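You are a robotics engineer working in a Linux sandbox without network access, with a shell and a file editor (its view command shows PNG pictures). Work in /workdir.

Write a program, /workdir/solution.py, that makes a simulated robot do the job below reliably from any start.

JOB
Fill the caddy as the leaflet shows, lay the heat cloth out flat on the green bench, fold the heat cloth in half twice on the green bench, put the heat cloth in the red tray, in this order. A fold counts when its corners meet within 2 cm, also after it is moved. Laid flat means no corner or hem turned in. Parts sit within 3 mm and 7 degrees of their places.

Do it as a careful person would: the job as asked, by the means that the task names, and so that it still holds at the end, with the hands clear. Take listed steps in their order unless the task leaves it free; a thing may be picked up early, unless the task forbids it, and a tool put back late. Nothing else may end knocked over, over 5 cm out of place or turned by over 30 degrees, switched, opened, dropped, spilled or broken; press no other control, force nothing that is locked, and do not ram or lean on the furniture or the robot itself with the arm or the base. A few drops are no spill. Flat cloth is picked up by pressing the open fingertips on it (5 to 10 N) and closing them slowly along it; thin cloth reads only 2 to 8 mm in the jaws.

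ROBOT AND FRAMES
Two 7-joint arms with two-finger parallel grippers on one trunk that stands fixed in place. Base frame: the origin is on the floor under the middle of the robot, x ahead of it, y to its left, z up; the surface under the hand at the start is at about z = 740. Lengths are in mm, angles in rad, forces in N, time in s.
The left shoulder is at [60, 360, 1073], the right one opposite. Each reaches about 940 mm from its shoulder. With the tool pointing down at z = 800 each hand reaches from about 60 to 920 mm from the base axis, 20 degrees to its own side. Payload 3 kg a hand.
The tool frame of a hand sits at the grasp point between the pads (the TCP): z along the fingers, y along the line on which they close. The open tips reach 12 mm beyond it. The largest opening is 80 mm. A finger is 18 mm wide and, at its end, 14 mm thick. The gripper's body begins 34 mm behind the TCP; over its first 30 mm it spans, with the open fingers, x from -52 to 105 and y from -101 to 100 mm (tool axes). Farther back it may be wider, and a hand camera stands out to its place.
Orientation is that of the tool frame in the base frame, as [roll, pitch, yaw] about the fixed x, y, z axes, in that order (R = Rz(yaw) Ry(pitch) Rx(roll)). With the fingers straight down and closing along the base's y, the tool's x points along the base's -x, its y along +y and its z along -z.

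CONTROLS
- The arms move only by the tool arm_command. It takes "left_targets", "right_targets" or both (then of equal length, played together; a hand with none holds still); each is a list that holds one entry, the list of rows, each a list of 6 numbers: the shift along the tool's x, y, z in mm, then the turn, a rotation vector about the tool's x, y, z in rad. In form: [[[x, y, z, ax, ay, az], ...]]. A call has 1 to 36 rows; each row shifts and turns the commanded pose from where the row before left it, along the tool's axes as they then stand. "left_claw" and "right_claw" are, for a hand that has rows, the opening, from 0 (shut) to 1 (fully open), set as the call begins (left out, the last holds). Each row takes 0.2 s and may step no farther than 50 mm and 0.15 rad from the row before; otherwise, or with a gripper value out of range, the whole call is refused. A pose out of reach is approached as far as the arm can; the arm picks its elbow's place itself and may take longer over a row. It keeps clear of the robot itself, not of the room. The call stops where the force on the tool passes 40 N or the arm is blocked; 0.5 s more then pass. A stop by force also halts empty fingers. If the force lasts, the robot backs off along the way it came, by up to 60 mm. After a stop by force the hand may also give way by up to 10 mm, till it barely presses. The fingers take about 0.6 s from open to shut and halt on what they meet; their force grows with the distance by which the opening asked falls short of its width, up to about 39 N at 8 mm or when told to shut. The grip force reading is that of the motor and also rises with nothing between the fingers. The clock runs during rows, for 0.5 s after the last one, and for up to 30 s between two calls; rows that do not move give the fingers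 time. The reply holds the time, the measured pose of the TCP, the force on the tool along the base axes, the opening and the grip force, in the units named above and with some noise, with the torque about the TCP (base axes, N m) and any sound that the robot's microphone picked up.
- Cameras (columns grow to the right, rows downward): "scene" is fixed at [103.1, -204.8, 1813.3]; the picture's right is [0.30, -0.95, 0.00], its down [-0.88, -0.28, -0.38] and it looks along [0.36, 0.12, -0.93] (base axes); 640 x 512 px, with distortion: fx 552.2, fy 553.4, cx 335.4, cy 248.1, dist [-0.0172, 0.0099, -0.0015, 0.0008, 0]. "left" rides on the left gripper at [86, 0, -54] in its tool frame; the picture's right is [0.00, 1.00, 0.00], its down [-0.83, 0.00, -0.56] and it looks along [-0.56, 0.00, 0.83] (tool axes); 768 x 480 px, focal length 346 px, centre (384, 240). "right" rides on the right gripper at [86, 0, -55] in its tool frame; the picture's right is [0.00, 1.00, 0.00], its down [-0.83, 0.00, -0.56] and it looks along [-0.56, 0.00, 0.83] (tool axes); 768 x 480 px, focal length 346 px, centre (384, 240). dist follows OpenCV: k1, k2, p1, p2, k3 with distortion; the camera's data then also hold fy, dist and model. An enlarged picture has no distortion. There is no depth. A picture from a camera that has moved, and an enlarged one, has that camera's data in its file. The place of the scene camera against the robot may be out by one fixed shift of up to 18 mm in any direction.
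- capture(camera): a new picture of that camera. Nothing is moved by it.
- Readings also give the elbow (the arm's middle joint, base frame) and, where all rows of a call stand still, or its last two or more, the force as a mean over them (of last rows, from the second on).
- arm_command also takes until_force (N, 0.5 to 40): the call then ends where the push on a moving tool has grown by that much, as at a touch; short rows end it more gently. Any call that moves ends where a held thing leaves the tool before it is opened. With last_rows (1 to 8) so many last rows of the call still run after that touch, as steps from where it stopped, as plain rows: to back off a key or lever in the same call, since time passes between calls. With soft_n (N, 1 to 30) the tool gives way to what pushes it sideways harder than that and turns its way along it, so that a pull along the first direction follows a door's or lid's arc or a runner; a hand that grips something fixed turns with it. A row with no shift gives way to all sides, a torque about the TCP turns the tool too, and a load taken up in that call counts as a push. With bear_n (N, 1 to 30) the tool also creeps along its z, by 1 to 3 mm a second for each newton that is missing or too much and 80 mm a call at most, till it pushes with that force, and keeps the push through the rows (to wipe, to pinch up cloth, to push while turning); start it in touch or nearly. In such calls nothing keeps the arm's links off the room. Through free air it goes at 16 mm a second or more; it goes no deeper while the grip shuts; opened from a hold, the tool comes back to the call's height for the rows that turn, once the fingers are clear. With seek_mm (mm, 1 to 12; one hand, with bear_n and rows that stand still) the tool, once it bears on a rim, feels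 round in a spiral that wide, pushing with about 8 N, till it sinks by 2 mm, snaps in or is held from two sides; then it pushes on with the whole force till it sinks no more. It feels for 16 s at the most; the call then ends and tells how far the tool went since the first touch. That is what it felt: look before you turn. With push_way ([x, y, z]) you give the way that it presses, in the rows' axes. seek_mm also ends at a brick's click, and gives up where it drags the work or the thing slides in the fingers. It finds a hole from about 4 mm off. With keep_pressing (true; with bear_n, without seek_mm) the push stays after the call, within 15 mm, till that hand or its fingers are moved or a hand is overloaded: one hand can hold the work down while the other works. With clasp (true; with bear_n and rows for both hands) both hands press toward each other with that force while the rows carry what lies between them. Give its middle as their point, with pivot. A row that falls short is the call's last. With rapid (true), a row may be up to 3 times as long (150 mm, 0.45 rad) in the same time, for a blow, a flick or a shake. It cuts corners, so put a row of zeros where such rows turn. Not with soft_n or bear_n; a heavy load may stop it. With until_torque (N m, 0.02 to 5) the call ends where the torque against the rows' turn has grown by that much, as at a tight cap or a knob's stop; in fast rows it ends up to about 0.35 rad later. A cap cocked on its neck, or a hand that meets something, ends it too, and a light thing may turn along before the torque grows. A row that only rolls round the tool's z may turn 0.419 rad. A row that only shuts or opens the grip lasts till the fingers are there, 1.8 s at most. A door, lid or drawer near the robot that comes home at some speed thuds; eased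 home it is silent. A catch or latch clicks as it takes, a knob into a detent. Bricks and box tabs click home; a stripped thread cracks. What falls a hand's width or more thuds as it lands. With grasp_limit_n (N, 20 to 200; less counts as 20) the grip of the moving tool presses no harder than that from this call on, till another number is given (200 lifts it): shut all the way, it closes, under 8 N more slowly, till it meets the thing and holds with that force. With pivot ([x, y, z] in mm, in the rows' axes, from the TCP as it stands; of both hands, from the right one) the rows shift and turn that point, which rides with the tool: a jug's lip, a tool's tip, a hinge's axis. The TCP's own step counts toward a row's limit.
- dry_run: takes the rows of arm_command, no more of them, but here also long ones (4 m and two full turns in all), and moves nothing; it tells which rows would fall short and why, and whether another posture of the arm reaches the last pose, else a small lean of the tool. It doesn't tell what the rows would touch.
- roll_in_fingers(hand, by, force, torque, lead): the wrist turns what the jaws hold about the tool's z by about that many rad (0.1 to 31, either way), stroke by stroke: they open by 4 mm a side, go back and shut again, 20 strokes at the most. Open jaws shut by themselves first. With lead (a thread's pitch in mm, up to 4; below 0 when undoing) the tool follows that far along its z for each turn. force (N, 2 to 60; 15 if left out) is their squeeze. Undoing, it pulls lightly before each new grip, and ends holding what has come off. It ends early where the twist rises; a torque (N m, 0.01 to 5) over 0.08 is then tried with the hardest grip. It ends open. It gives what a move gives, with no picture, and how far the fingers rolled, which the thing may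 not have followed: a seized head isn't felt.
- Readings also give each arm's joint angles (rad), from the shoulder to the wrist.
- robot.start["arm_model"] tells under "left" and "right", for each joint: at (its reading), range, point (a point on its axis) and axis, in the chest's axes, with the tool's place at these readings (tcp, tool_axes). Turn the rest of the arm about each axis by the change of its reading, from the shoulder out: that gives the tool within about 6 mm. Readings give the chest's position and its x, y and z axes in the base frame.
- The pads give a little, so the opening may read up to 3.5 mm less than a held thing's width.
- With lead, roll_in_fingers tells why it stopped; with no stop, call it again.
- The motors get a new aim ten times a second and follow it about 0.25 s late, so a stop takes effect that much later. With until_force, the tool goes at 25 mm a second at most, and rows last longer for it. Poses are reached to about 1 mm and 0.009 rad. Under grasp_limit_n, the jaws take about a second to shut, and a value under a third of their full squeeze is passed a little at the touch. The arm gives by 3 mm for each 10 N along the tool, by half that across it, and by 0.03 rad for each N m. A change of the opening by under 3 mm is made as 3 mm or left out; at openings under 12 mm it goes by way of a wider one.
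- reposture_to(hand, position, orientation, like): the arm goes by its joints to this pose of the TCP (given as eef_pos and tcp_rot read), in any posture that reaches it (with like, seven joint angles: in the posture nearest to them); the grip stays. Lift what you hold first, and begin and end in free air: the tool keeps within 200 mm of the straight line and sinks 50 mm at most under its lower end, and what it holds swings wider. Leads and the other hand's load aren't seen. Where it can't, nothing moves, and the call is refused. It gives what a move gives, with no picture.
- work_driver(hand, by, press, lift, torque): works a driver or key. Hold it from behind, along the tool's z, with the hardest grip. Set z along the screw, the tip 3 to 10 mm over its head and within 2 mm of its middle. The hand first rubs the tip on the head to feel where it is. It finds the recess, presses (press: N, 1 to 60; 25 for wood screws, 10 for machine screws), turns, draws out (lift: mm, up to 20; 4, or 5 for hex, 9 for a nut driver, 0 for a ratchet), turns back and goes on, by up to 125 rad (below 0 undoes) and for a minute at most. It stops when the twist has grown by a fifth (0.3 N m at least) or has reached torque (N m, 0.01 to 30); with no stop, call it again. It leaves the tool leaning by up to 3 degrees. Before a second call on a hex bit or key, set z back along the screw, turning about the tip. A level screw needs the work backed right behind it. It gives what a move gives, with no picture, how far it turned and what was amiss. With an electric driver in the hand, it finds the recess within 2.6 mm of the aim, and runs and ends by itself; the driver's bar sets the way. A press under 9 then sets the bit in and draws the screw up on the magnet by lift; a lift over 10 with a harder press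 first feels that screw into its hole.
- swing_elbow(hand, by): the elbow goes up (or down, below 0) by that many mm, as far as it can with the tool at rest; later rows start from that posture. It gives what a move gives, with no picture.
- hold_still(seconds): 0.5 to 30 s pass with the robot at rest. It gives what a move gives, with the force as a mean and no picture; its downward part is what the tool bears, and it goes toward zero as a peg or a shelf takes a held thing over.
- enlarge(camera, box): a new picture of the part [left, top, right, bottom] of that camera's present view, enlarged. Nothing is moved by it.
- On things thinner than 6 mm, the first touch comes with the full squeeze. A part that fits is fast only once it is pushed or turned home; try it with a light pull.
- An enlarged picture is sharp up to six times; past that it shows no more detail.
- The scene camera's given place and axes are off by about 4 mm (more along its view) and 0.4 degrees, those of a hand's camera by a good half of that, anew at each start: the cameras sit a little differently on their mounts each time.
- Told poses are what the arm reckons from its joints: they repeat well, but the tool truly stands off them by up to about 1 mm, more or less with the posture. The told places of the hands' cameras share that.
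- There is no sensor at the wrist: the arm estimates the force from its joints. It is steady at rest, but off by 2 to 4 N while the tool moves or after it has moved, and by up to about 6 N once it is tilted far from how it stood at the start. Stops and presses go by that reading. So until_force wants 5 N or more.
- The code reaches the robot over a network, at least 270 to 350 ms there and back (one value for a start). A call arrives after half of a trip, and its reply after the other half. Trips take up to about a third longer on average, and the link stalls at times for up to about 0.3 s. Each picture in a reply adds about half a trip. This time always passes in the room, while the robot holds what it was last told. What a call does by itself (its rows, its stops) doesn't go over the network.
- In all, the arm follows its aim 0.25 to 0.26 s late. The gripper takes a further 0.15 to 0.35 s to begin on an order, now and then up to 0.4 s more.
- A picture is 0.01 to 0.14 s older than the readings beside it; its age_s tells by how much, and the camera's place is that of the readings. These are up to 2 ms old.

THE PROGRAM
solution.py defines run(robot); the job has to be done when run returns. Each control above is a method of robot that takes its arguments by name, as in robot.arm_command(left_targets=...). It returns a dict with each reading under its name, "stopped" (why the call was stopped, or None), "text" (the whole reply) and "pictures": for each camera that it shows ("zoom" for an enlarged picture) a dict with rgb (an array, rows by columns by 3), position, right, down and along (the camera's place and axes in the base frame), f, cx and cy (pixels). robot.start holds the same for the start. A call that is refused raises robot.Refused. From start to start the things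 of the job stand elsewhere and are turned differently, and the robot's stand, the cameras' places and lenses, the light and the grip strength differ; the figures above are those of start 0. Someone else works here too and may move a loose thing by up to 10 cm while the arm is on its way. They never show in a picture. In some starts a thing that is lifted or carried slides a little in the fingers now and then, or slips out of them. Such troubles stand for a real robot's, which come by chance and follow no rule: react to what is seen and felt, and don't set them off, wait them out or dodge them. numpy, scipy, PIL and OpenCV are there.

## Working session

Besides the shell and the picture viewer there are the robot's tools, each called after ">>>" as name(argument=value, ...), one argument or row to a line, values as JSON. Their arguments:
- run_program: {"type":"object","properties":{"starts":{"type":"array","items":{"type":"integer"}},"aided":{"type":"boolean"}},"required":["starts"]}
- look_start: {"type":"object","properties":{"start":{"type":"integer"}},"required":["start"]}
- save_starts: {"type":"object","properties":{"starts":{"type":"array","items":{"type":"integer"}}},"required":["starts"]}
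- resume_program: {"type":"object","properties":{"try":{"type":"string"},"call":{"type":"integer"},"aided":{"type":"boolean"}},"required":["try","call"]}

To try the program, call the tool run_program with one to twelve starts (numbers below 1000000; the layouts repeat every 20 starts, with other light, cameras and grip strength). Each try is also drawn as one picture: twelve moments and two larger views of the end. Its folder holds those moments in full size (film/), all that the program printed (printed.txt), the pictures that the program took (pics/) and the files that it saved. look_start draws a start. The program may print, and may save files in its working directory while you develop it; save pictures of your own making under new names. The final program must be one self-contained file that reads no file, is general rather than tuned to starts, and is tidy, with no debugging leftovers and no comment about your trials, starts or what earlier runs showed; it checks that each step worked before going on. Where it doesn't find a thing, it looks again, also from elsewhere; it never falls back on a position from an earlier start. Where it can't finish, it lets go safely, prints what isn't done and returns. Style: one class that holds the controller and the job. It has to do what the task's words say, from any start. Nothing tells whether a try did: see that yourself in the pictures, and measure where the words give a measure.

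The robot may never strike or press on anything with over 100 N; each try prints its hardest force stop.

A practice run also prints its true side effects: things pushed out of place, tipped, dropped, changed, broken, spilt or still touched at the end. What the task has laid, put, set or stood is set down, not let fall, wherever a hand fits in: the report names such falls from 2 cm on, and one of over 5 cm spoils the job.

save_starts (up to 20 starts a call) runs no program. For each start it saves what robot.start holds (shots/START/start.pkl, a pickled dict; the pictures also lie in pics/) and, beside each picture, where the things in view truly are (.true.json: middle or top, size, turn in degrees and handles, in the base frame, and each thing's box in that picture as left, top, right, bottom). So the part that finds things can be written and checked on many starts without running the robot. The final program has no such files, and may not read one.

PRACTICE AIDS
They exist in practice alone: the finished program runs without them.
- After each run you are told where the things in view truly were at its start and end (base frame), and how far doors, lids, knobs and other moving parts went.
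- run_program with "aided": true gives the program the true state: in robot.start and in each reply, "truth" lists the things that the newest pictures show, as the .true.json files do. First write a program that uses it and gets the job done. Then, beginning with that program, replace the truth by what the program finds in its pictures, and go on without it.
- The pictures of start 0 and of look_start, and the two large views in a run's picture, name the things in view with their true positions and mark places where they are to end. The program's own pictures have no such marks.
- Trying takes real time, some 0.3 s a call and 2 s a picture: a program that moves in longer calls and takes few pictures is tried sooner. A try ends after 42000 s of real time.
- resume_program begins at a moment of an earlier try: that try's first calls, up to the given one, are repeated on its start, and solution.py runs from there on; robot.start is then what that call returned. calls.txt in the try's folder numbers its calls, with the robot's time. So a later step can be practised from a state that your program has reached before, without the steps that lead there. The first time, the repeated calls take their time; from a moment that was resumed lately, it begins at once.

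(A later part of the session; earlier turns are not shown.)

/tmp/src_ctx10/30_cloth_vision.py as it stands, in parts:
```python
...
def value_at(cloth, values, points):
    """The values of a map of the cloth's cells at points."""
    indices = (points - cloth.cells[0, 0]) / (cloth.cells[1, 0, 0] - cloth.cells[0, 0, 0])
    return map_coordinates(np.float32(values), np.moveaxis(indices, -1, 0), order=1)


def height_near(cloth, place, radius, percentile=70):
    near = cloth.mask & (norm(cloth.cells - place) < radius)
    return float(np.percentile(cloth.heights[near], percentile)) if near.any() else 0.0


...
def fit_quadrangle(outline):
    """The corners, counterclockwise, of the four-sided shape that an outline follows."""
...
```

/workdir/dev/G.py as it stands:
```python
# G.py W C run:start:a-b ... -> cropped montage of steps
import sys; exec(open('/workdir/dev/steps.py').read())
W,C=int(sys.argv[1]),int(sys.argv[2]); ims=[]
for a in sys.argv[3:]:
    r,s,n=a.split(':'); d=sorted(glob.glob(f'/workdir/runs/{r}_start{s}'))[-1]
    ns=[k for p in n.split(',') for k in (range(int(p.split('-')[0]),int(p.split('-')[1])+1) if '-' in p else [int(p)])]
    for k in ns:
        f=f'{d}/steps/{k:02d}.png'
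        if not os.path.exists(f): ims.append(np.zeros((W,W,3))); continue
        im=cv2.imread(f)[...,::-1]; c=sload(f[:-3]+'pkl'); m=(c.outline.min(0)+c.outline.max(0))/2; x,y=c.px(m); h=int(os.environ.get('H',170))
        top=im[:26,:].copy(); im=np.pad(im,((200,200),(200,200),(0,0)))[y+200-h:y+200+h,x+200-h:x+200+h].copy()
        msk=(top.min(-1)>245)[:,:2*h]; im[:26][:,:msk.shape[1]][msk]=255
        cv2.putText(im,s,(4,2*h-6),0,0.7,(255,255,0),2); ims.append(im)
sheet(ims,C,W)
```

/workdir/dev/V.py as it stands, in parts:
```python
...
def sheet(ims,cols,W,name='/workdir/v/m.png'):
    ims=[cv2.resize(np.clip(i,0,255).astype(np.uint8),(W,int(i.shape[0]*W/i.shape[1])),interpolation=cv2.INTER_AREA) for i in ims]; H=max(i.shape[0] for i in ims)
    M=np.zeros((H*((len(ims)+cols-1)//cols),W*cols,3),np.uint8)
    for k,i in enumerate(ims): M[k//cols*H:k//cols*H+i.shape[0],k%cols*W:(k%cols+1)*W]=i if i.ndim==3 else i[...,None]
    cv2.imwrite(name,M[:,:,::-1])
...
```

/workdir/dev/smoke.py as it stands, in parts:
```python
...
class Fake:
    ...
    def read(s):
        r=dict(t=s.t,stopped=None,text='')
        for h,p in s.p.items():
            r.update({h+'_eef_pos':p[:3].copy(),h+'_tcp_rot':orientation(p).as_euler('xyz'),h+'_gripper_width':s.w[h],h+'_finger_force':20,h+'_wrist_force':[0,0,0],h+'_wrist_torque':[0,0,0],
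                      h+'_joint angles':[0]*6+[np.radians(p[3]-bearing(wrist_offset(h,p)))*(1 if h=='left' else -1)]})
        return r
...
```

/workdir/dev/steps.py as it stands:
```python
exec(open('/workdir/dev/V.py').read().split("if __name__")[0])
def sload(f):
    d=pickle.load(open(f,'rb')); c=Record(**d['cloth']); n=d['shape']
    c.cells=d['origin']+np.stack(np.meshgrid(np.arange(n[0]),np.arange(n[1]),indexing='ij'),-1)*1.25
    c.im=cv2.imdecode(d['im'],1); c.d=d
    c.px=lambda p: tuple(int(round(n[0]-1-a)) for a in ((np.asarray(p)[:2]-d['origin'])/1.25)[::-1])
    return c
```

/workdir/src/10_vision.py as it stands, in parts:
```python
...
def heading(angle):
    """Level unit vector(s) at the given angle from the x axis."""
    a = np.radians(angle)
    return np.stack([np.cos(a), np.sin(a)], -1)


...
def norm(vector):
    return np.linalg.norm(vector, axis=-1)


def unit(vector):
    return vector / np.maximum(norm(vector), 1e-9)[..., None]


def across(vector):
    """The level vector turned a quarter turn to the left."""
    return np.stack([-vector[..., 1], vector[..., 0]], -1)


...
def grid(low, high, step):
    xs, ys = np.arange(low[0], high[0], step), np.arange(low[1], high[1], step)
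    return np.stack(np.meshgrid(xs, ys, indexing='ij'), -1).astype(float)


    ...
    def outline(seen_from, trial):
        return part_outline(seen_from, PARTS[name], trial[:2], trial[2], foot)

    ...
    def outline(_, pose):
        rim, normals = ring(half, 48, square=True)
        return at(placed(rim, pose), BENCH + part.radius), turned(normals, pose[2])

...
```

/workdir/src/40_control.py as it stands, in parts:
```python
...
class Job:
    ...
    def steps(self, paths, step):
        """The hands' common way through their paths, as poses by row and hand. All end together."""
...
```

```bash
cd /workdir; python - <<'E'
exec(open('dev/steps.py').read())
import re
for d in sorted(glob.glob('runs/08[78]_start*')):
    L=open(d+'/log.txt').read().split('\n')
    for f in sorted(glob.glob(d+'/steps/*.pkl')):
        c=sload(f); p=c.d['plan']; T=c.d['truth']
        if not T or p is None: continue
        C=np.array(T['own_corners']); k=[x.__dict__.get('kind') for x in p.pinches.values()]
        n=int(f[-6:-4])
        if k[0]=='fold':
            q=fit_quadrangle(c.outline); e=[norm(q-x[:2]).min().round() for x in C]
            aim=[]
            for h,pi in p.pinches.items():
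                i=np.argmin([norm((C[j,:2]+C[j-1,:2])/2-pi.place) for j in range(4)]); a,b=C[i,:2],C[i-1,:2]
                aim.append(round(float((pi.place-(a+b)/2)@unit(a-b)),1))
            print(d[5:],n,'FLAT sides',norm(C-np.roll(C,1,0)).round(),'z',(C[:,2]-741).round(),'qerr',np.array(e),'aim',aim)
        elif hasattr(p,'twist'):
            pi=list(p.pinches.values())[0]; u=heading(pi.along); v=across(u); R=np.c_[(C[:,:2]-pi.place)@u+19,(C[:,:2]-pi.place)@v,C[:,2]-741]
            R=R[np.lexsort((R[:,2],np.sign(R[:,1])))]
            print(d[5:],n,'   HALF',R.round().astype(int).tolist(), 'lead',np.sign(p.twist))
        elif hasattr(p,'grip'):
            q=fit_quadrangle(c.outline); i=norm(q-C[:,:2].mean(0)).argmax(); o=q[i]; a,b=unit(q[i-1]-o),unit(q[i-3]-o)
            u=-heading(list(p.pinches.values())[0].along-90); v=a if abs(a@u)<abs(b@u) else b; v=across(u)*np.sign(across(u)@v)
            R=np.c_[(C[:,:2]-o)@u,(C[:,:2]-o)@v,C[:,2]-741]; R=R[np.argsort(R[:,2])]
            print(d[5:],n,'      QUARTER (from crease2, from spine, z)',R.round().astype(int).tolist(), max(norm(x-y) for x,y in combinations(C,2)).round())
E
grep -h "\] pinch\|ironed\|quartered\|halve to" runs/088_start{119,120,124,130}/log.txt | grep -A2 "halve to\|ironed" | cut -c1-170 | tr -d "'" | head -60
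```

```text
087_start116 1 FLAT sides [332. 333. 328. 325.] z [0. 0. 6. 0.] qerr [2. 3. 0. 2.] aim [-0.7, 0.6]
087_start116 3    HALF [[160, -162, 0], [163, -168, 1], [161, 173, 0], [165, 166, 1]] lead 1.0
087_start116 5       QUARTER (from crease2, from spine, z) [[169, 151, 0], [179, 154, 1], [156, 161, 1], [169, 159, 4]] 24.0
088_start118 11 FLAT sides [338. 320. 323. 328.] z [ 0.  0. 13.  0.] qerr [1. 6. 8. 2.] aim [0.4, -2.7]
088_start119 5 FLAT sides [332. 333. 324. 316.] z [ 3.  0.  0. 14.] qerr [3. 6. 7. 5.] aim [-2.6, -0.9]
088_start119 7    HALF [[154, -174, 0], [152, -165, 2], [164, 167, 0], [169, 160, 11]] lead -1.0
088_start119 13 FLAT sides [319. 321. 330. 338.] z [14.  3.  5.  0.] qerr [8. 4. 5. 4.] aim [2.9, 2.4]
088_start119 15    HALF [[149, -177, 0], [166, -162, 4], [167, 160, 1], [165, 164, 12]] lead -1.0
088_start119 30 FLAT sides [337. 326. 328. 335.] z [0. 5. 0. 0.] qerr [4. 3. 3. 1.] aim [-3.5, 1.1]
088_start119 32    HALF [[158, -169, 9], [164, -168, 12], [169, 167, 0], [165, 168, 0]] lead 1.0
088_start120 10 FLAT sides [319. 324. 322. 331.] z [ 9. 10.  5. 14.] qerr [ 5.  6.  7. 12.] aim [6.0, -5.1]
088_start120 12    HALF [[150, -175, 2], [153, -161, 16], [90, 145, 0], [161, 167, 5]] lead -1.0
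088_start121 5 FLAT sides [330. 333. 322. 325.] z [2. 0. 0. 5.] qerr [6. 6. 4. 1.] aim [-1.9, 2.2]
088_start121 7    HALF [[157, -176, 0], [163, -165, 1], [165, 162, 0], [165, 169, 4]] lead -1.0
088_start121 9       QUARTER (from crease2, from spine, z) [[162, 154, 0], [184, 149, 0], [174, 150, 0], [174, 156, 3]] 22.0
088_start124 6 FLAT sides [332. 322. 302. 335.] z [0. 0. 4. 8.] qerr [ 5. 21.  5.  4.] aim [-4.9, 0.3]
088_start124 8    HALF [[163, -177, 0], [158, -156, 0], [173, 159, 0], [125, 180, 2]] lead 1.0
088_start124 14 FLAT sides [330. 321. 307. 335.] z [0. 0. 6. 0.] qerr [ 3. 15.  6.  5.] aim [-5.1, -4.1]
088_start124 24 FLAT sides [317. 333. 334. 336.] z [0. 6. 1. 4.] qerr [11.  3.  3.  5.] aim [1.9, 0.5]
088_start124 26    HALF [[163, -170, 0], [153, -170, 0], [159, 165, 0], [166, 166, 6]] lead -1.0
088_start126 7 FLAT sides [321. 326. 333. 337.] z [0. 0. 0. 3.] qerr [4. 5. 0. 1.] aim [-1.0, 1.3]
088_start126 9    HALF [[162, -162, 3], [169, -163, 6], [161, 165, 0], [165, 173, 1]] lead -1.0
088_start126 11       QUARTER (from crease2, from spine, z) [[164, 157, 0], [172, 156, 1], [177, 149, 5], [170, 161, 7]] 16.0
088_start127 16 FLAT sides [329. 327. 319. 327.] z [10. 12. 14. 12.] qerr [11.  4.  0. 11.] aim [-1.5, -1.5]
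088_start127 18 FLAT sides [329. 327. 319. 327.] z [10. 12. 14. 12.] qerr [11.  4.  0. 10.] aim [-1.7, -1.4]
088_start127 20 FLAT sides [329. 327. 319. 327.] z [10. 12. 14. 12.] qerr [11.  4.  0. 11.] aim [-1.6, -1.4]
088_start127 22 FLAT sides [329. 327. 319. 327.] z [10. 12. 14. 12.] qerr [10.  3.  0. 11.] aim [-1.4, -1.6]
088_start127 24 FLAT sides [329. 327. 319. 327.] z [10. 12. 14. 12.] qerr [11.  3.  0. 11.] aim [-1.5, -1.5]
088_start128 16 FLAT sides [335. 329. 323. 326.] z [ 5. 12.  0.  9.] qerr [0. 6. 1. 2.] aim [-2.0, -1.4]
088_start128 18 FLAT sides [335. 329. 323. 326.] z [ 5. 12.  0.  9.] qerr [0. 7. 1. 2.] aim [-2.2, -1.1]
088_start128 20    HALF [[162, -170, 0], [161, -167, 16], [145, 150, 0], [163, 164, 2]] lead 1.0
088_start128 22       QUARTER (from crease2, from spine, z) [[158, 111, 0], [159, 132, 3], [179, 137, 4], [163, 158, 6]] 48.0
088_start129 14 FLAT sides [328. 337. 321. 325.] z [ 4.  0. 19. 10.] qerr [3. 5. 7. 9.] aim [-3.7, -3.2]
088_start129 22 FLAT sides [329. 327. 328. 337.] z [10. 18.  0.  0.] qerr [ 4. 10.  3.  4.] aim [-3.5, 0.1]
088_start129 24    HALF [[164, -170, 2], [157, -162, 22], [160, 167, 12], [160, 169, 19]] lead -1.0
088_start129 26       QUARTER (from crease2, from spine, z) [[175, 153, 0], [157, 162, 1], [181, 152, 7], [173, 148, 27]] 33.0
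088_start130 17 FLAT sides [336. 327. 321. 330.] z [ 0. 13.  0.  1.] qerr [ 6.  3. 16.  5.] aim [-3.6, 6.1]
088_start130 29 FLAT sides [335. 319. 330. 331.] z [ 0. 18.  3.  2.] qerr [ 4. 11.  3.  3.] aim [4.7, 2.1]
088_start130 45 FLAT sides [331. 323. 332. 328.] z [ 3.  9.  0. 16.] qerr [ 3.  4.  2. 11.] aim [-4.7, 0.7]
088_start130 47    HALF [[160, -167, 4], [163, -166, 10], [159, 170, 2], [164, 169, 11]] lead 1.0
088_start132 8 FLAT sides [334. 322. 327. 330.] z [ 8. 17.  6.  0.] qerr [3. 8. 3. 5.] aim [-2.5, -0.2]
088_start132 10    HALF [[161, -169, 0], [166, -162, 0], [162, 167, 0], [166, 170, 7]] lead -1.0
088_start132 12       QUARTER (from crease2, from spine, z) [[173, 161, 0], [164, 160, 0], [181, 152, 2], [165, 160, 3]] 19.0
[544] halve to [530.   -30.   177.95] [329.38 336.16]
[556] pinch [(right, (755.7), 1.9, 28.1), (left, (754.7), 2.4, 28.0)]
[578] ironed [((754.9), ([ 0.4, -0.3,  2.1])), ((753.8), ([ 0.6,  1.5, -0.6]))] (, [9, 13])
[628] pinch [(right, (758.1), 2.2, 20.8)]
[685] pinch [(right, (753.7), 2.4, 27.0), (left, (754.0), 3.4, 28.3)]
--
[903] halve to [530.   -30.   180.23] [333.63 336.16]
[916] pinch [(right, (756.0), 1.9, 19.0), (left, (754.5), 2.4, 25.5)]
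[938] ironed [((754.9), ([0.8, 0.4, 1.8])), ((753.5), ([ 0.7,  2.6, -0.3]))] (, [13, 22])
[987] pinch [(right, (757.4), 3.6, 27.7)]
[1016] quartered ([[0, 0, 0], [-17, 45, 2], [22, 63, 0], [12, 47, 1]], [67])
--
[1746] halve to [550.   -10.   189.84] [ 328.8  -338.68]
[1759] pinch [(right, (753.9), 2.6, 22.9), (left, (754.6), 2.4, 27.8)]
[1781] ironed [((754.8), ([-0.6,  0.4,  3.8])), ((754.6), ([0.8, 2.2, 0.7]))] (, [4, 6])
[1832] pinch [(right, (756.9), 5.3, 5.9)]
[1857] quartered ([[0, 0, 0], [10, -12, 0], [27, 21, 0], [4, 16, 10]], [37])
--
[882] halve to [510.   -70.    14.42] [-326.61 -336.74]
[897] pinch [(right, (755.7), 1.6, 36.2), (left, (755.5), 2.2, 32.9)]
[918] ironed [((754.9), ([-0.9,  1.1,  3.2])), ((754.6), ([-0.9, -0.3,  4.7]))] ([[394, 84, 743], [540, -207, 741], [477, -248, 746], [396, 70, 757]], [20, 75, 313, 326, 
[963] pinch [(right, (758.5), 2.0, 26.4)]
[1019] pinch [(right, (754.3), 2.4, 35.0), (left, (754.2), 3.0, 36.3)]
--
[576] halve to [ 570.   -150.     -3.54] [ 331.49 -346.9 ]
[589] pinch [(right, (755.8), 2.4, 15.3), (left, (755.4), 2.5, 25.2)]
[610] ironed [((755.2), ([ 0.1, -0.3,  3.5])), ((754.2), ([0.1, 0.6, 0.4]))] (, [22, 53])
[657] pinch [(right, (758.6), 2.1, 25.3)]
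[718] pinch [(right, (755.4), 2.1, 24.0), (left, (755.8), 2.7, 10.4)]
[897] halve to [ 570.   -150.      0.44] [-328.14  339.57]
[910] pinch [(right, (756.8), 2.2, 25.1), (left, (754.8), 2.5, 23.4)]
[932] ironed [((755.1), ([-0.8,  0. ,  2.5])), ((754.9), ([-0.5, -0.6,  4.9]))] (, [21, 33])
[997] pinch [(right, (755.6), 3.0, 24.8), (left, (755.1), 0.0, 19.7)]
[1012] pinch [(left, (756.2), 2.5, 20.0)]
--
[1399] halve to [ 570.   -150.     -2.05] [-332.41 -335.84]
[1413] pinch [(right, (755.6), 2.5, 24.7), (left, (756.7), 2.2, 24.3)]
[1434] ironed [((755.1), ([0.7, 0.3, 1.9])), ((755.1), ([0.9, 0.1, 4.1]))] (, [9, 10])
[1484] pinch [(right, (758.2), 4.8, 2.5)]
[1539] pinch [(right, (755.7), 3.0, 19.5), (left, (754.4), 3.3, 25.6)]
--
[1211] halve to [490.   -50.    -6.49] [ 327.1  -337.92]
[1224] pinch [(right, (755.0), 0.0, 20.8), (left, (756.4), 2.1, 26.4)]
[1377] pinch [(right, (754.5), 2.4, 26.6), (left, (755.0), 2.4, 17.5)]
--
[1769] halve to [490.   -50.    -9.97] [-332.41 -337.74]
[1787] pinch [(right, (755.0), 3.1, 2.7), (left, (755.0), 2.4, 26.2)]
[1868] pinch [(left, (754.7), 3.1, 20.8), (right, (753.3), 2.4, 26.3)]
--
[2587] halve to [490.   -50.    -6.45] [ 336.11 -338.05]
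[2604] pinch [(right, (755.1), 2.8, 10.3), (left, (754.7), 2.4, 17.6)]
[2626] ironed [((755.1), ([-0.7, -1. ,  2.9])), ((754.9), ([1.5, 0.1, 3.5]))] (, [6, 10])
[2675] pinch [(right, (757.9), 2.4, 23.5)]
[2736] pinch [(right, (753.7), 3.1, 11.1), (left, (755.0), 12.6, 22.6)]
```

```bash
cd /workdir && cat > dev/Q.py <<'E'
# Q.py GLOB: labelled corner offsets of halves and quarters
import sys; exec(open('/workdir/dev/steps.py').read())
for d in sorted(glob.glob('/workdir/runs/'+sys.argv[1])):
    lower=lab=None
    for f in sorted(glob.glob(d+'/steps/*.pkl')):
        c=sload(f); p=c.d['plan']; T=c.d['truth']
        if not T or p is None: continue
        C=np.array(T['own_corners']); n=int(f[-6:-4]); nm=d.split('/')[-1]
        if hasattr(p,'twist'):
            pi=list(p.pinches.values())[0]; u=heading(pi.along); v=-across(u)*np.sign(p.twist)   # v: toward the bottom half
            R=np.c_[(C[:,:2]-pi.place)@u+19,(C[:,:2]-pi.place)@v,C[:,2]-741]
            b=np.flatnonzero(R[:,1]>0); t=np.flatnonzero(R[:,1]<0)
            if len(b)!=2: lab=None; continue
            ib=b[R[b,2].argmin()]; it=[k for k in t if (k-ib)%2][0]
            if R[ib,2]+R[it,2]>R[:,2].sum()/2: ib=b[b!=ib][0]; it=t[t!=it][0]
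            lab=dict(OB=b[b!=ib][0],IB=ib,IT=it,OT=t[t!=it][0])
            print(nm,n,'HALF   ',{k:tuple(R[i].round().astype(int).tolist()) for k,i in lab.items()})
        elif hasattr(p,'grip') and lab:
            q=fit_quadrangle(c.outline); i=norm(q-C[:,:2].mean(0)).argmax(); o=q[i]; a,b=unit(q[i-1]-o),unit(q[i-3]-o)
            u=-heading(list(p.pinches.values())[0].along-90); v=a if abs(a@u)<abs(b@u) else b; v=across(u)*np.sign(across(u)@v)
            R=np.c_[(C[:,:2]-o)@u,(C[:,:2]-o)@v,C[:,2]-741]
            print(nm,n,'QUARTER',{k:tuple(R[i].round().astype(int).tolist()) for k,i in lab.items()}, max(norm(x-y) for x,y in combinations(C,2)).round())
E
python dev/Q.py '08[78]_start1{16,21,26,29,32}' ; for s in 087_start116 088_start121 088_start126 088_start129 088_start132; do python dev/Q.py $s | tr -d "'"; done; H=100 python dev/G.py 480 4 087:116:5 088:121:9 088:126:11 088:132:12; cat dev/lab_base.py dev/mk.sh dev/L2.sh
```

```text
087_start116 3 HALF    {OB: (163, 168, 1), IB: (160, 162, 0), IT: (161, -173, 0), OT: (165, -166, 1)}
087_start116 5 QUARTER {OB: (156, 161, 1), IB: (169, 151, 0), IT: (179, 154, 1), OT: (169, 159, 4)} 24.0
088_start121 7 HALF    {OB: (165, 169, 4), IB: (165, 162, 0), IT: (157, -176, 0), OT: (163, -165, 1)}
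088_start121 9 QUARTER {OB: (162, 154, 0), IB: (174, 150, 0), IT: (184, 149, 0), OT: (174, 156, 3)} 22.0
088_start126 9 HALF    {OB: (165, 173, 1), IB: (161, 165, 0), IT: (162, -162, 3), OT: (169, -163, 6)}
088_start126 11 QUARTER {OB: (164, 157, 0), IB: (172, 156, 1), IT: (177, 149, 5), OT: (170, 161, 7)} 16.0
088_start129 24 HALF    {OB: (160, 169, 19), IB: (160, 167, 12), IT: (164, -170, 2), OT: (157, -162, 22)}
088_start129 26 QUARTER {OB: (157, 162, 1), IB: (175, 153, 0), IT: (181, 152, 7), OT: (173, 148, 27)} 33.0
088_start132 10 HALF    {OB: (166, 170, 7), IB: (162, 167, 0), IT: (161, -169, 0), OT: (166, -162, 0)}
088_start132 12 QUARTER {OB: (164, 160, 0), IB: (173, 161, 0), IT: (181, 152, 2), OT: (165, 160, 3)} 19.0
def C4(job):
    t = [t for t in job.robot.capture(camera='scene')['truth'] if 'own_corners' in t]
    return np.array(t[0]['own_corners'])
class Lab:
    def __init__(s, job):
        s.job = job; s.c = c = C4(job); a, b = (c[0] + c[3])[:2] / 2, (c[1] + c[2])[:2] / 2
        s.u = unit(b - a); s.v = across(s.u); s.mid = (c[2] + c[3])[:2] / 2
        job.note('start', s.uv(c))
    def uv(s, c): return np.c_[(c[:, :2] - s.mid) @ s.u, (c[:, :2] - s.mid) @ s.v, c[:, 2] - 741][[0, 3, 1, 2]].round().astype(int).tolist()
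    def P(s, h, v, z=0, u=0, pitch=0, roll=0, turn=0):
        place = s.mid + s.v * v + s.u * u
        return pose_with(FINGERTIP, at(place, BENCH + z + 9 * abs(np.sin(np.radians(pitch)))), tool_pose(place, 0, bearing(s.u) + OUTWARD[h] + turn, pitch, roll))
    def state(s, tag, hand='right', half=75):
        j = s.job
        j.note(tag, [(j.pose(h)[2].round(1), j.width(h)) for h in SHOULDERS], s.uv(C4(j)), 'view', j.nv + 1)
        j.look(hand, at(j.pose(hand), min(j.pose(hand)[2] - 10, BENCH + 10) if j.pose(hand)[2] < 830 else j.pose(hand)[2] - 30), half)
    def drag(s, h, d, F=5):
        j = s.job; j.grip([h], None, rows=3, bear_n=F)
        j.move({h: j.pose(h) + np.r_[s.v * d, 0, 0, 0, 0]}, step=3, rest=2, bear_n=F)
    def pinch(s, h, pose, to, F=7, high=6, show=False):
        j = s.job; j.touch({h: pose}, {h: high}); j.grip([h], None, rows=3, bear_n=F); pressed = {h: j.pose(h)}
        if show: s.state('pressed ')
        j.grip([h], to, rows=2, bear_n=F)
        if show: s.state('arched')
        j.shut_on_ridge(pressed)
    def rel(s, tag):
        j = s.job; c = C4(j); m, a, _ = j.line()
        j.note(tag, [j.width(h) for h in SHOULDERS], np.c_[turned(c[:, :2] - m, -a), c[:, 2] - 741][[0, 3, 2, 1]].astype(int).tolist(), max(round(float(norm(a - b))) for a, b in combinations(c, 2)))
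    def scoop(s, h, pose, inward, F=6, stages=(33, 26, 19), show=False, share=1.0):
        j = s.job; j.touch({h: pose}, {h: 6}); j.grip([h], None, rows=3, bear_n=F); p = j.pose(h); w = j.width(h)
        if show: s.state('pressed %s' % j.pose(h)[3:].round(1))
        for o in stages:
            p = p + np.r_[inward * (w - o) / 2 * share, 0, 0, 0, 0]; w = o
            j.move({h: raised(p, j.pose(h)[2])}, step=2, opening=o, rest=1, bear_n=F)
        if show: s.state('arched')
        j.shut_on_ridge({h: p})
    def lay(s, poses, place=(530., -90, -30), show=True):
        j = s.job; paths = folding_paths(Record(poses=poses), np.array(place), 3.5)
        for first, last, step, rest in ((0, 1, 15, 0), (1, 3, 30, 4), (3, 5, 35, 0), (5, 7, 18, 0)):
            j.move({hand: path[first:last] for hand, path in paths.items()}, step=step, rest=rest)
            if last in (3, 7): s.rel('hang' if last == 3 else 'laid')
            if last in (3, 7) and show: s.state('', half=110)
        return paths
    def rel1(s, tag, h, a):
        j = s.job; c = C4(j); m = j.pose(h)
        j.note(tag, j.width(h), m[2].round(), np.c_[turned(c[:, :2] - m[:2], -a), c[:, 2] - 741][[0, 3, 2, 1]].astype(int).tolist(), max(round(float(norm(a - b))) for a, b in combinations(c, 2)))
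    def watch(s, target, half=170):
        j = s.job; j.note('side view', j.nv + 1); j.look('right', np.array(target, float), half)
    def top(s):
        j = s.job; c = C4(j); cl = j.see_cloth(np.array([500., -80])); j.note('top view', j.nv)
        q = fit_quadrangle(cl.outline); j.note('sides', norm(np.roll(q, -1, 0) - q), j.truth())
def run(robot):
    guarded(restore(robot, '043'), lambda job: exp(job, Lab(job)))
#!/bin/bash
cd /workdir; cat dev/lab_base.py - > dev/run_lab2.py; cp dev/run_lab2.py /tmp/lab_$(ls runs | tail -1).py; ./build.sh run_lab2
#!/bin/bash
cd /workdir; a=""; for r in "$@"; do d=$(ls -d runs/$r* | tail -1); grep -v "end$\|\] grip\|\] pressed\|STEP\|cloth (" $d/log.txt | cut -d' ' -f2- | cut -c1-220 | tr -d "'"; a="$a $r:$(grep ' view ' $d/log.txt | awk '{print $NF}' | paste -sd,)"; done
C=${C:-6} W=${W:-260} python dev/Z.py $a
```

View /workdir/v/m.png

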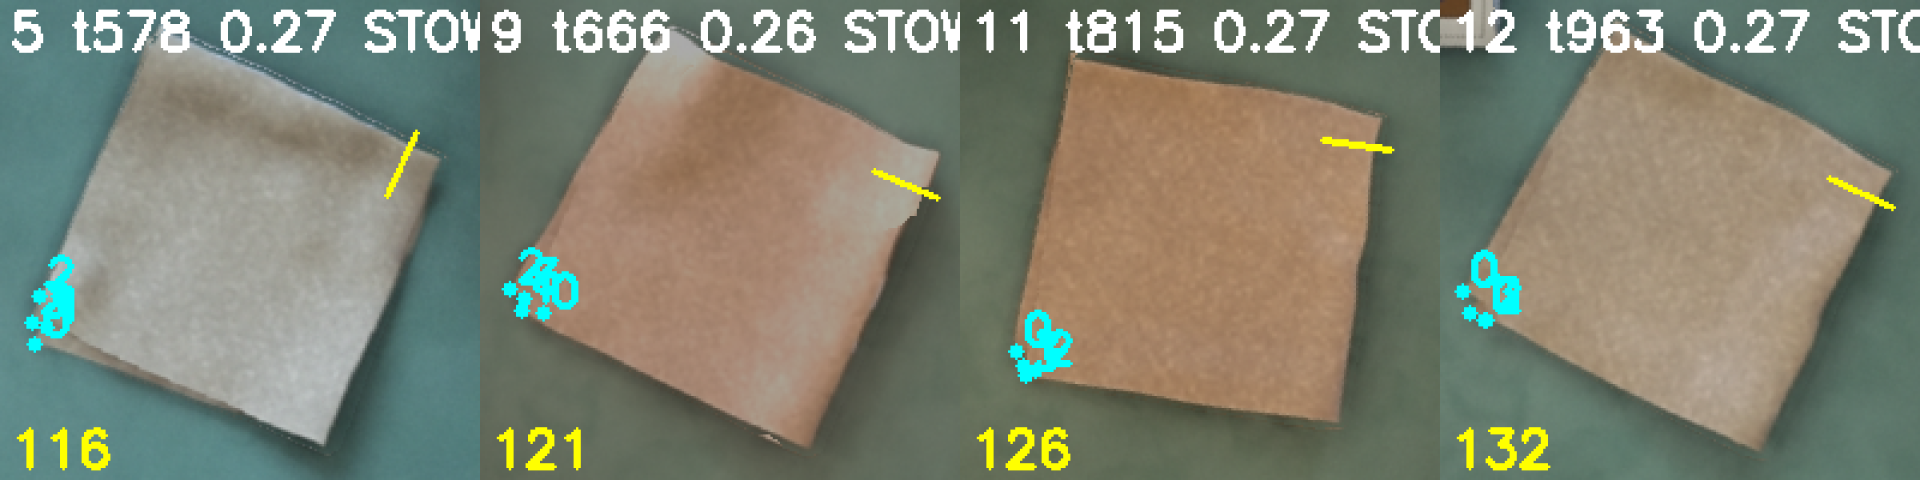

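```bash
cd /workdir; python - <<'E'
exec(open('dev/steps.py').read())
import re
for d in sorted(glob.glob('runs/08[78]_start*')):
    L=open(d+'/log.txt').read()
    for f in sorted(glob.glob(d+'/steps/*.pkl')):
        c=sload(f); p=c.d['plan']; n=int(f[-6:-4])
        if p is None or not hasattr(p,'twist'): continue
        pi=list(p.pinches.values())[0]; u=heading(pi.along); v=across(u)
        rest=L[L.index(f'STEP {n} '):]; pr=re.search(r'pressed (.*)',rest).group(1); pn=re.search(r'\] pinch (.*)',rest).group(1)
        e=[min(t for t in np.arange(-40,20,.5) if value_at(c,c.mask,(pi.place+v*s+u*t)[None])[0]>.5) for s in (-25,0,25)]
        print(d[5:],n,'edge',e,'h',[int(np.median(value_at(c,c.heights,pi.place+u*t+v*np.arange(-20,21,4)[:,None]))) for t in range(-16,50,8)],pr.replace("'",""),pn.replace("'",""))
E
python - <<'E'
exec(open('/workdir/dev/steps.py').read())
# corner sensing against truth
rows=[]
for f in sorted(glob.glob('/workdir/runs/088_start*/steps/*.pkl')):
    c=sload(f); T=c.d['truth']
    if not T or c.share<0.95: continue
    C=np.array(T['own_corners']); q=fit_quadrangle(c.outline); tr=KDTree(c.outline)
    for i,x in enumerate(q):
        j=norm(C[:,:2]-x).argmin(); inw=unit(q.mean(0)-x); g,k=tr.query(x); p=c.outline[k]
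        rows.append((C[j,2]-741,norm(C[j,:2]-x),g,*[height_near(c,p+inw*a,r,pc) for a,r,pc in ((6,6,50),(8,8,80),(12,12,80),(20,20,90),(0,14,70))]))
R=np.array(rows); np.save('/tmp/corners.npy',R); print(len(R))
for lo,hi in ((-1,2),(2,5),(5,8),(8,11),(11,15),(15,30)):
    m=(R[:,0]>lo)&(R[:,0]<=hi)&(R[:,1]<12); print('z',lo,hi,m.sum(),[tuple(np.percentile(R[m,k],(15,50,85)).round().astype(int).tolist()) for k in range(2,8)])
for lo,hi in ((0,4),(4,7),(7,10),(10,14),(14,20),(20,60)):
    m=(R[:,1]>lo)&(R[:,1]<=hi)&(R[:,0]<5); print('xy',lo,hi,m.sum(),[tuple(np.percentile(R[m,k],(15,50,85)).round().astype(int).tolist()) for k in range(2,8)])
E
```

```text
087_start116 3 edge [np.float64(-18.0), np.float64(-18.0), np.float64(-18.5)] h [4, 7, 6, 5, 4, 3, 3, 4, 5] [(right, (756.4), ([ 0.8, -0.3,  9.2]))] [(right, (757.8), 4.4, 19.0)]
088_start119 7 edge [np.float64(-19.5), np.float64(-19.5), np.float64(-18.5)] h [3, 2, 2, 3, 3, 4, 4, 3, 3] [(right, (756.6), ([ 1.4, -1.4,  8.5]))] [(right, (758.1), 2.2, 20.8)]
088_start119 15 edge [np.float64(-20.0), np.float64(-20.0), np.float64(-20.5)] h [15, 12, 8, 6, 4, 2, 2, 1, 2] [(right, (756.5), ([-0.3,  0.1,  7.7]))] [(right, (757.4), 3.6, 27.7)]
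088_start119 32 edge [np.float64(-18.0), np.float64(-18.5), np.float64(-20.0)] h [9, 15, 8, 7, 5, 5, 3, 2, 1] [(right, (756.3), ([ 0.5, -0.7,  8.4]))] [(right, (756.9), 5.3, 5.9)]
088_start120 12 edge [np.float64(-19.0), np.float64(-19.0), np.float64(-19.0)] h [17, 13, 10, 8, 6, 5, 6, 5, 4] [(right, (756.8), ([ 0.3, -2.2,  8.2]))] [(right, (758.5), 2.0, 26.4)]
088_start121 7 edge [np.float64(-19.0), np.float64(-17.5), np.float64(-17.5)] h [14, 15, 10, 8, 7, 4, 4, 3, 2] [(right, (756.4), ([-0.6,  0.4,  4.8]))] [(right, (757.9), 3.6, 40.9)]
088_start124 8 edge [np.float64(-17.5), np.float64(-18.0), np.float64(-20.0)] h [10, 12, 7, 3, 2, 2, 2, 2, 2] [(right, (756.7), ([-1.2,  0.6,  7.8]))] [(right, (758.6), 2.1, 25.3)]
088_start124 26 edge [np.float64(-18.5), np.float64(-19.5), np.float64(-20.0)] h [15, 11, 8, 6, 4, 4, 3, 4, 4] [(right, (756.5), ([-1.1, -0.5,  8.8]))] [(right, (758.2), 4.8, 2.5)]
088_start126 9 edge [np.float64(-18.5), np.float64(-18.5), np.float64(-17.5)] h [13, 9, 6, 4, 2, 1, 2, 1, 1] [(right, (756.3), ([-1. ,  0.5,  6.9]))] [(right, (757.1), 3.9, 26.9)]
088_start128 20 edge [np.float64(-18.5), np.float64(-17.5), np.float64(-18.5)] h [4, 5, 5, 5, 4, 3, 4, 4, 3] [(left, (756.6), ([-1.8,  1.8,  9.3]))] [(left, (757.2), 3.3, 37.7)]
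088_start129 24 edge [np.float64(-18.5), np.float64(-17.5), np.float64(-18.0)] h [2, 3, 3, 3, 3, 3, 3, 4, 3] [(right, (756.5), ([ 0.5, -2.1,  8.7]))] [(right, (757.0), 3.5, 35.9)]
088_start130 47 edge [np.float64(-16.5), np.float64(-15.5), np.float64(-17.0)] h [4, 7, 9, 9, 8, 5, 5, 5, 5] [(right, (756.4), ([-2.1,  0.4,  7.8]))] [(right, (757.9), 2.4, 23.5)]
088_start132 10 edge [np.float64(-18.5), np.float64(-17.5), np.float64(-17.0)] h [15, 13, 9, 6, 4, 4, 4, 5, 4] [(right, (756.4), ([-0.9,  0.2,  7.1]))] [(right, (757.4), 5.0, 7.1)]
532
z -1 2 190 [(2, 5, 8), (4, 5, 7), (6, 8, 10), (5, 8, 10), (6, 9, 12), (5, 7, 8)]
z 2 5 68 [(1, 3, 6), (5, 6, 7), (7, 9, 11), (6, 9, 11), (7, 9, 12), (6, 8, 9)]
z 5 8 37 [(2, 4, 6), (6, 8, 11), (9, 11, 15), (8, 10, 15), (8, 11, 17), (8, 9, 14)]
z 8 11 54 [(1, 3, 5), (8, 10, 12), (11, 13, 15), (12, 13, 15), (11, 13, 17), (10, 12, 14)]
z 11 15 65 [(1, 3, 6), (10, 11, 15), (12, 15, 17), (12, 15, 17), (12, 15, 17), (11, 13, 15)]
z 15 30 24 [(1, 3, 6), (14, 15, 17), (17, 19, 20), (17, 19, 21), (17, 19, 21), (15, 17, 19)]
xy 0 4 78 [(1, 3, 3), (4, 5, 6), (6, 8, 10), (5, 8, 10), (6, 8, 11), (5, 7, 9)]
xy 4 7 101 [(3, 5, 7), (4, 5, 7), (6, 8, 10), (6, 7, 10), (6, 8, 11), (5, 7, 8)]
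xy 7 10 35 [(7, 8, 9), (5, 6, 8), (7, 9, 10), (7, 9, 10), (7, 10, 12), (6, 8, 9)]
xy 10 14 23 [(4, 6, 10), (5, 6, 11), (6, 9, 15), (8, 10, 17), (10, 13, 17), (6, 8, 13)]
xy 14 20 18 [(4, 7, 12), (9, 10, 12), (12, 15, 17), (11, 15, 17), (10, 15, 19), (10, 14, 14)]
xy 20 60 18 [(6, 15, 23), (6, 9, 12), (9, 12, 17), (8, 11, 17), (9, 12, 18), (8, 10, 14)]
```

```bash
cd /workdir && python - <<'E'
exec(open('/workdir/dev/steps.py').read())
for d in sorted(glob.glob('/workdir/runs/088_start*')):
    F=sorted(glob.glob(d+'/steps/*.pkl')); S=[sload(f) for f in F]; out=[]
    for n,(a,b) in enumerate(zip(S,S[1:])):
        p=a.d['plan']
        if p is None or not hasattr(p,'stroke') or not a.d['truth'] or not b.d['truth'] or a.share<0.93: continue
        A,B=np.array(a.d['truth']['own_corners']),np.array(b.d['truth']['own_corners'])
        e=p.pinches[p.hand].place; j=norm(A[:,:2]-e).argmin()
        if norm(A[j,:2]-e)>45: continue
        s=lambda C:(norm(C[j,:2]-C[j-1,:2])+norm(C[j,:2]-C[j-3,:2]))/2
        out.append(f"{n+1}:z{A[j,2]-741:.0f}>{B[j,2]-741:.0f} s{s(A):.0f}>{s(B):.0f}{'p' if len(p.poses)>1 else ''}")
    print(d[-3:],' | '.join(out))
E
grep -h "pinned\|stroked" runs/088_start{121,126,127}/log.txt | cut -c1-150 | tr -d "'" | head -24
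```

```text
118 4:z0>0 s314>313p
119 3:z0>0 s328>329p | 26:z0>0 s327>327p | 28:z23>5 s312>327p | 40:z0>0 s320>321p | 43:z0>0 s314>315p | 52:z0>0 s329>331p | 53:z8>6 s312>314p | 55:z0>0 s301>303p
120 5:z0>0 s308>302p | 7:z18>14 s317>324p
121 
124 3:z0>0 s323>314 | 4:z0>0 s314>312p | 10:z0>0 s313>324p | 22:z0>6 s323>334 | 44:z11>0 s315>314p | 45:z0>0 s314>315p | 49:z10>12 s314>323p
126 5:z0>0 s325>330p
127 13:z18>12 s325>328p | 14:z31>12 s306>323p
128 13:z17>9 s321>325p | 14:z10>0 s318>325p
129 8:z0>0 s321>316 | 11:z19>16 s320>315p | 19:z22>18 s316>327p | 20:z15>10 s326>328p
130 14:z25>18 s305>320p | 15:z18>13 s320>324p | 38:z0>0 s317>318p | 43:z24>16 s320>329p
131 17:z0>0 s302>302p
132 
[482] pinned [(right, (755.4), ([ 0.2, -0.3,  1.8])), (left, (754.8), ([-0.5,  0.2,  8.5]))]
[486] stroked [(right, (755.6), ([ 0.5,  0.8, -0.2])), (left, (754.8), ([-0.3, -0.3,  8.1]))]
[531] pinned [(left, (755.4), ([-1. , -0.7,  0.9])), (right, (753.8), ([-2.6, -1.4,  5.7]))]
[538] stroked [(left, (756.3), ([-1.2, -1.5, -1.7])), (right, (753.8), ([-2.3, -1.3,  5.8]))]
[576] pinned [(left, (754.8), ([-0.6, -1.1, -1.2])), (right, (753.7), ([-3.1, -2.8,  2.4]))]
[582] stroked [(left, (755.6), ([ 0. , -0.9, -2. ])), (right, (753.7), ([-2.9, -3. ,  2.3]))]
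[621] pinned [(right, (755.5), ([-0.9, -0.6, -0.3])), (left, (753.7), ([-0.6, -0.9,  7.1]))]
[624] stroked [(right, (754.7), ([ 0.2, -0.7, -1.2])), (left, (753.7), ([-1. , -0.5,  7.8]))]
[836] pinned [(right, (755.7), ([ 1.3,  0.3, -0.7]))]
[841] stroked [(right, (754.9), ([ 2.5,  0.6, -0.8]))]
[889] pinned [(right, (756.2), ([ 1.7, -0.1,  0.2])), (left, (753.6), ([-0.1,  1.1,  4.4]))]
[894] stroked [(right, (755.3), ([ 2.3, -0.2, -0.3])), (left, (753.6), ([0. , 1. , 4.3]))]
[937] pinned [(right, (755.3), ([1.1, 0.9, 0. ])), (left, (753.8), ([0.2, 1.4, 5. ]))]
[941] stroked [(right, (755.9), ([ 2. ,  0.7, -1.4])), (left, (753.8), ([0.4, 1.4, 4.4]))]
[1049] pinned [(left, (756.5), ([ 0.1,  0. , -0.4])), (right, (754.7), ([0.5, 0. , 2.3]))]
[1054] stroked [(left, (756.7), ([ 0.3, -1. ,  0.9])), (right, (754.8), ([1.2, 0.2, 1.2]))]
[1094] pinned [(right, (754.7), ([ 1.6, -0.3,  0.7])), (left, (753.8), ([-1.6,  0.8,  6.9]))]
[1099] stroked [(right, (755.4), ([ 2.6,  0.3, -0.3])), (left, (753.8), ([-1.6,  1.3,  6.9]))]
[1139] pinned [(left, (756.9), ([-0.5, -0.1,  1. ])), (right, (754.0), ([ 0.3, -0.6,  9.8]))]
[1142] stroked [(left, (757.2), ([1. , 1.1, 0.1])), (right, (754.0), ([ 0.5, -0.4,  9.3]))]
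[1180] pinned [(right, (755.8), ([ 1.3, -0.5,  2. ])), (left, (753.5), ([-0.8,  1.5,  3. ]))]
[1183] stroked [(right, (755.4), ([ 2. ,  0.6, -0.4])), (left, (753.5), ([-0.3,  1.4,  2.7]))]
```

```bash
cd /workdir && python - <<'E'
exec(open('/workdir/dev/steps.py').read())
rows=[]; seen=[]
for f in sorted(glob.glob('/workdir/runs/088_start*/steps/*.pkl')):
    c=sload(f); T=c.d['truth']
    if not T or c.share<0.96: continue
    C=np.array(T['own_corners']); q=fit_quadrangle(c.outline); tr=KDTree(c.outline)
    for i,x in enumerate(q):
        j=norm(C[:,:2]-x).argmin(); inw=unit(q.mean(0)-x); g,k=tr.query(x); p=c.outline[k]
        e=(C[j,:2]-x)@inw
        key=(f.split('/')[-3],j,e,C[j,2])
        if e<7 or any(s[0]==key[0] and s[1]==j and abs(s[2]-e)<3 and abs(s[3]-key[3])<3 for s in seen): continue
        seen.append(key)
        a,b=unit(q[i-1]-x),unit(q[i-3]-x); g2=grid((-15,-15),(65,65),0.5); P=x+g2[...,:1]*a+g2[...,1:]*b
        idx=(c.im.shape[0]-1-(P-c.cells[0,0])/1.25).astype(np.float32)
        im=cv2.remap(c.im,idx[...,1],idx[...,0],cv2.INTER_CUBIC)[...,:3].copy()
        M=np.linalg.inv(np.c_[a,b]); px=lambda w:tuple(((M@(w-x)+15)*2).round().astype(int)[::-1].tolist())
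        for w in c.outline[::2]: cv2.circle(im,px(w),0,(255,255,255),-1)
        cv2.circle(im,px(C[j,:2]),3,(0,255,255),-1)
        cv2.putText(im,f"e{e:.0f} z{C[j,2]-741:.0f} g{g:.0f} h{height_near(c,p+inw*6,6,50):.0f}",(2,152),0,0.5,(255,255,0),1)
        rows.append((e,im))
rows.sort(key=lambda r:r[0]); print(len(rows)); sheet([r[1] for r in rows][:60],12,160)
E
```

```text
65
```

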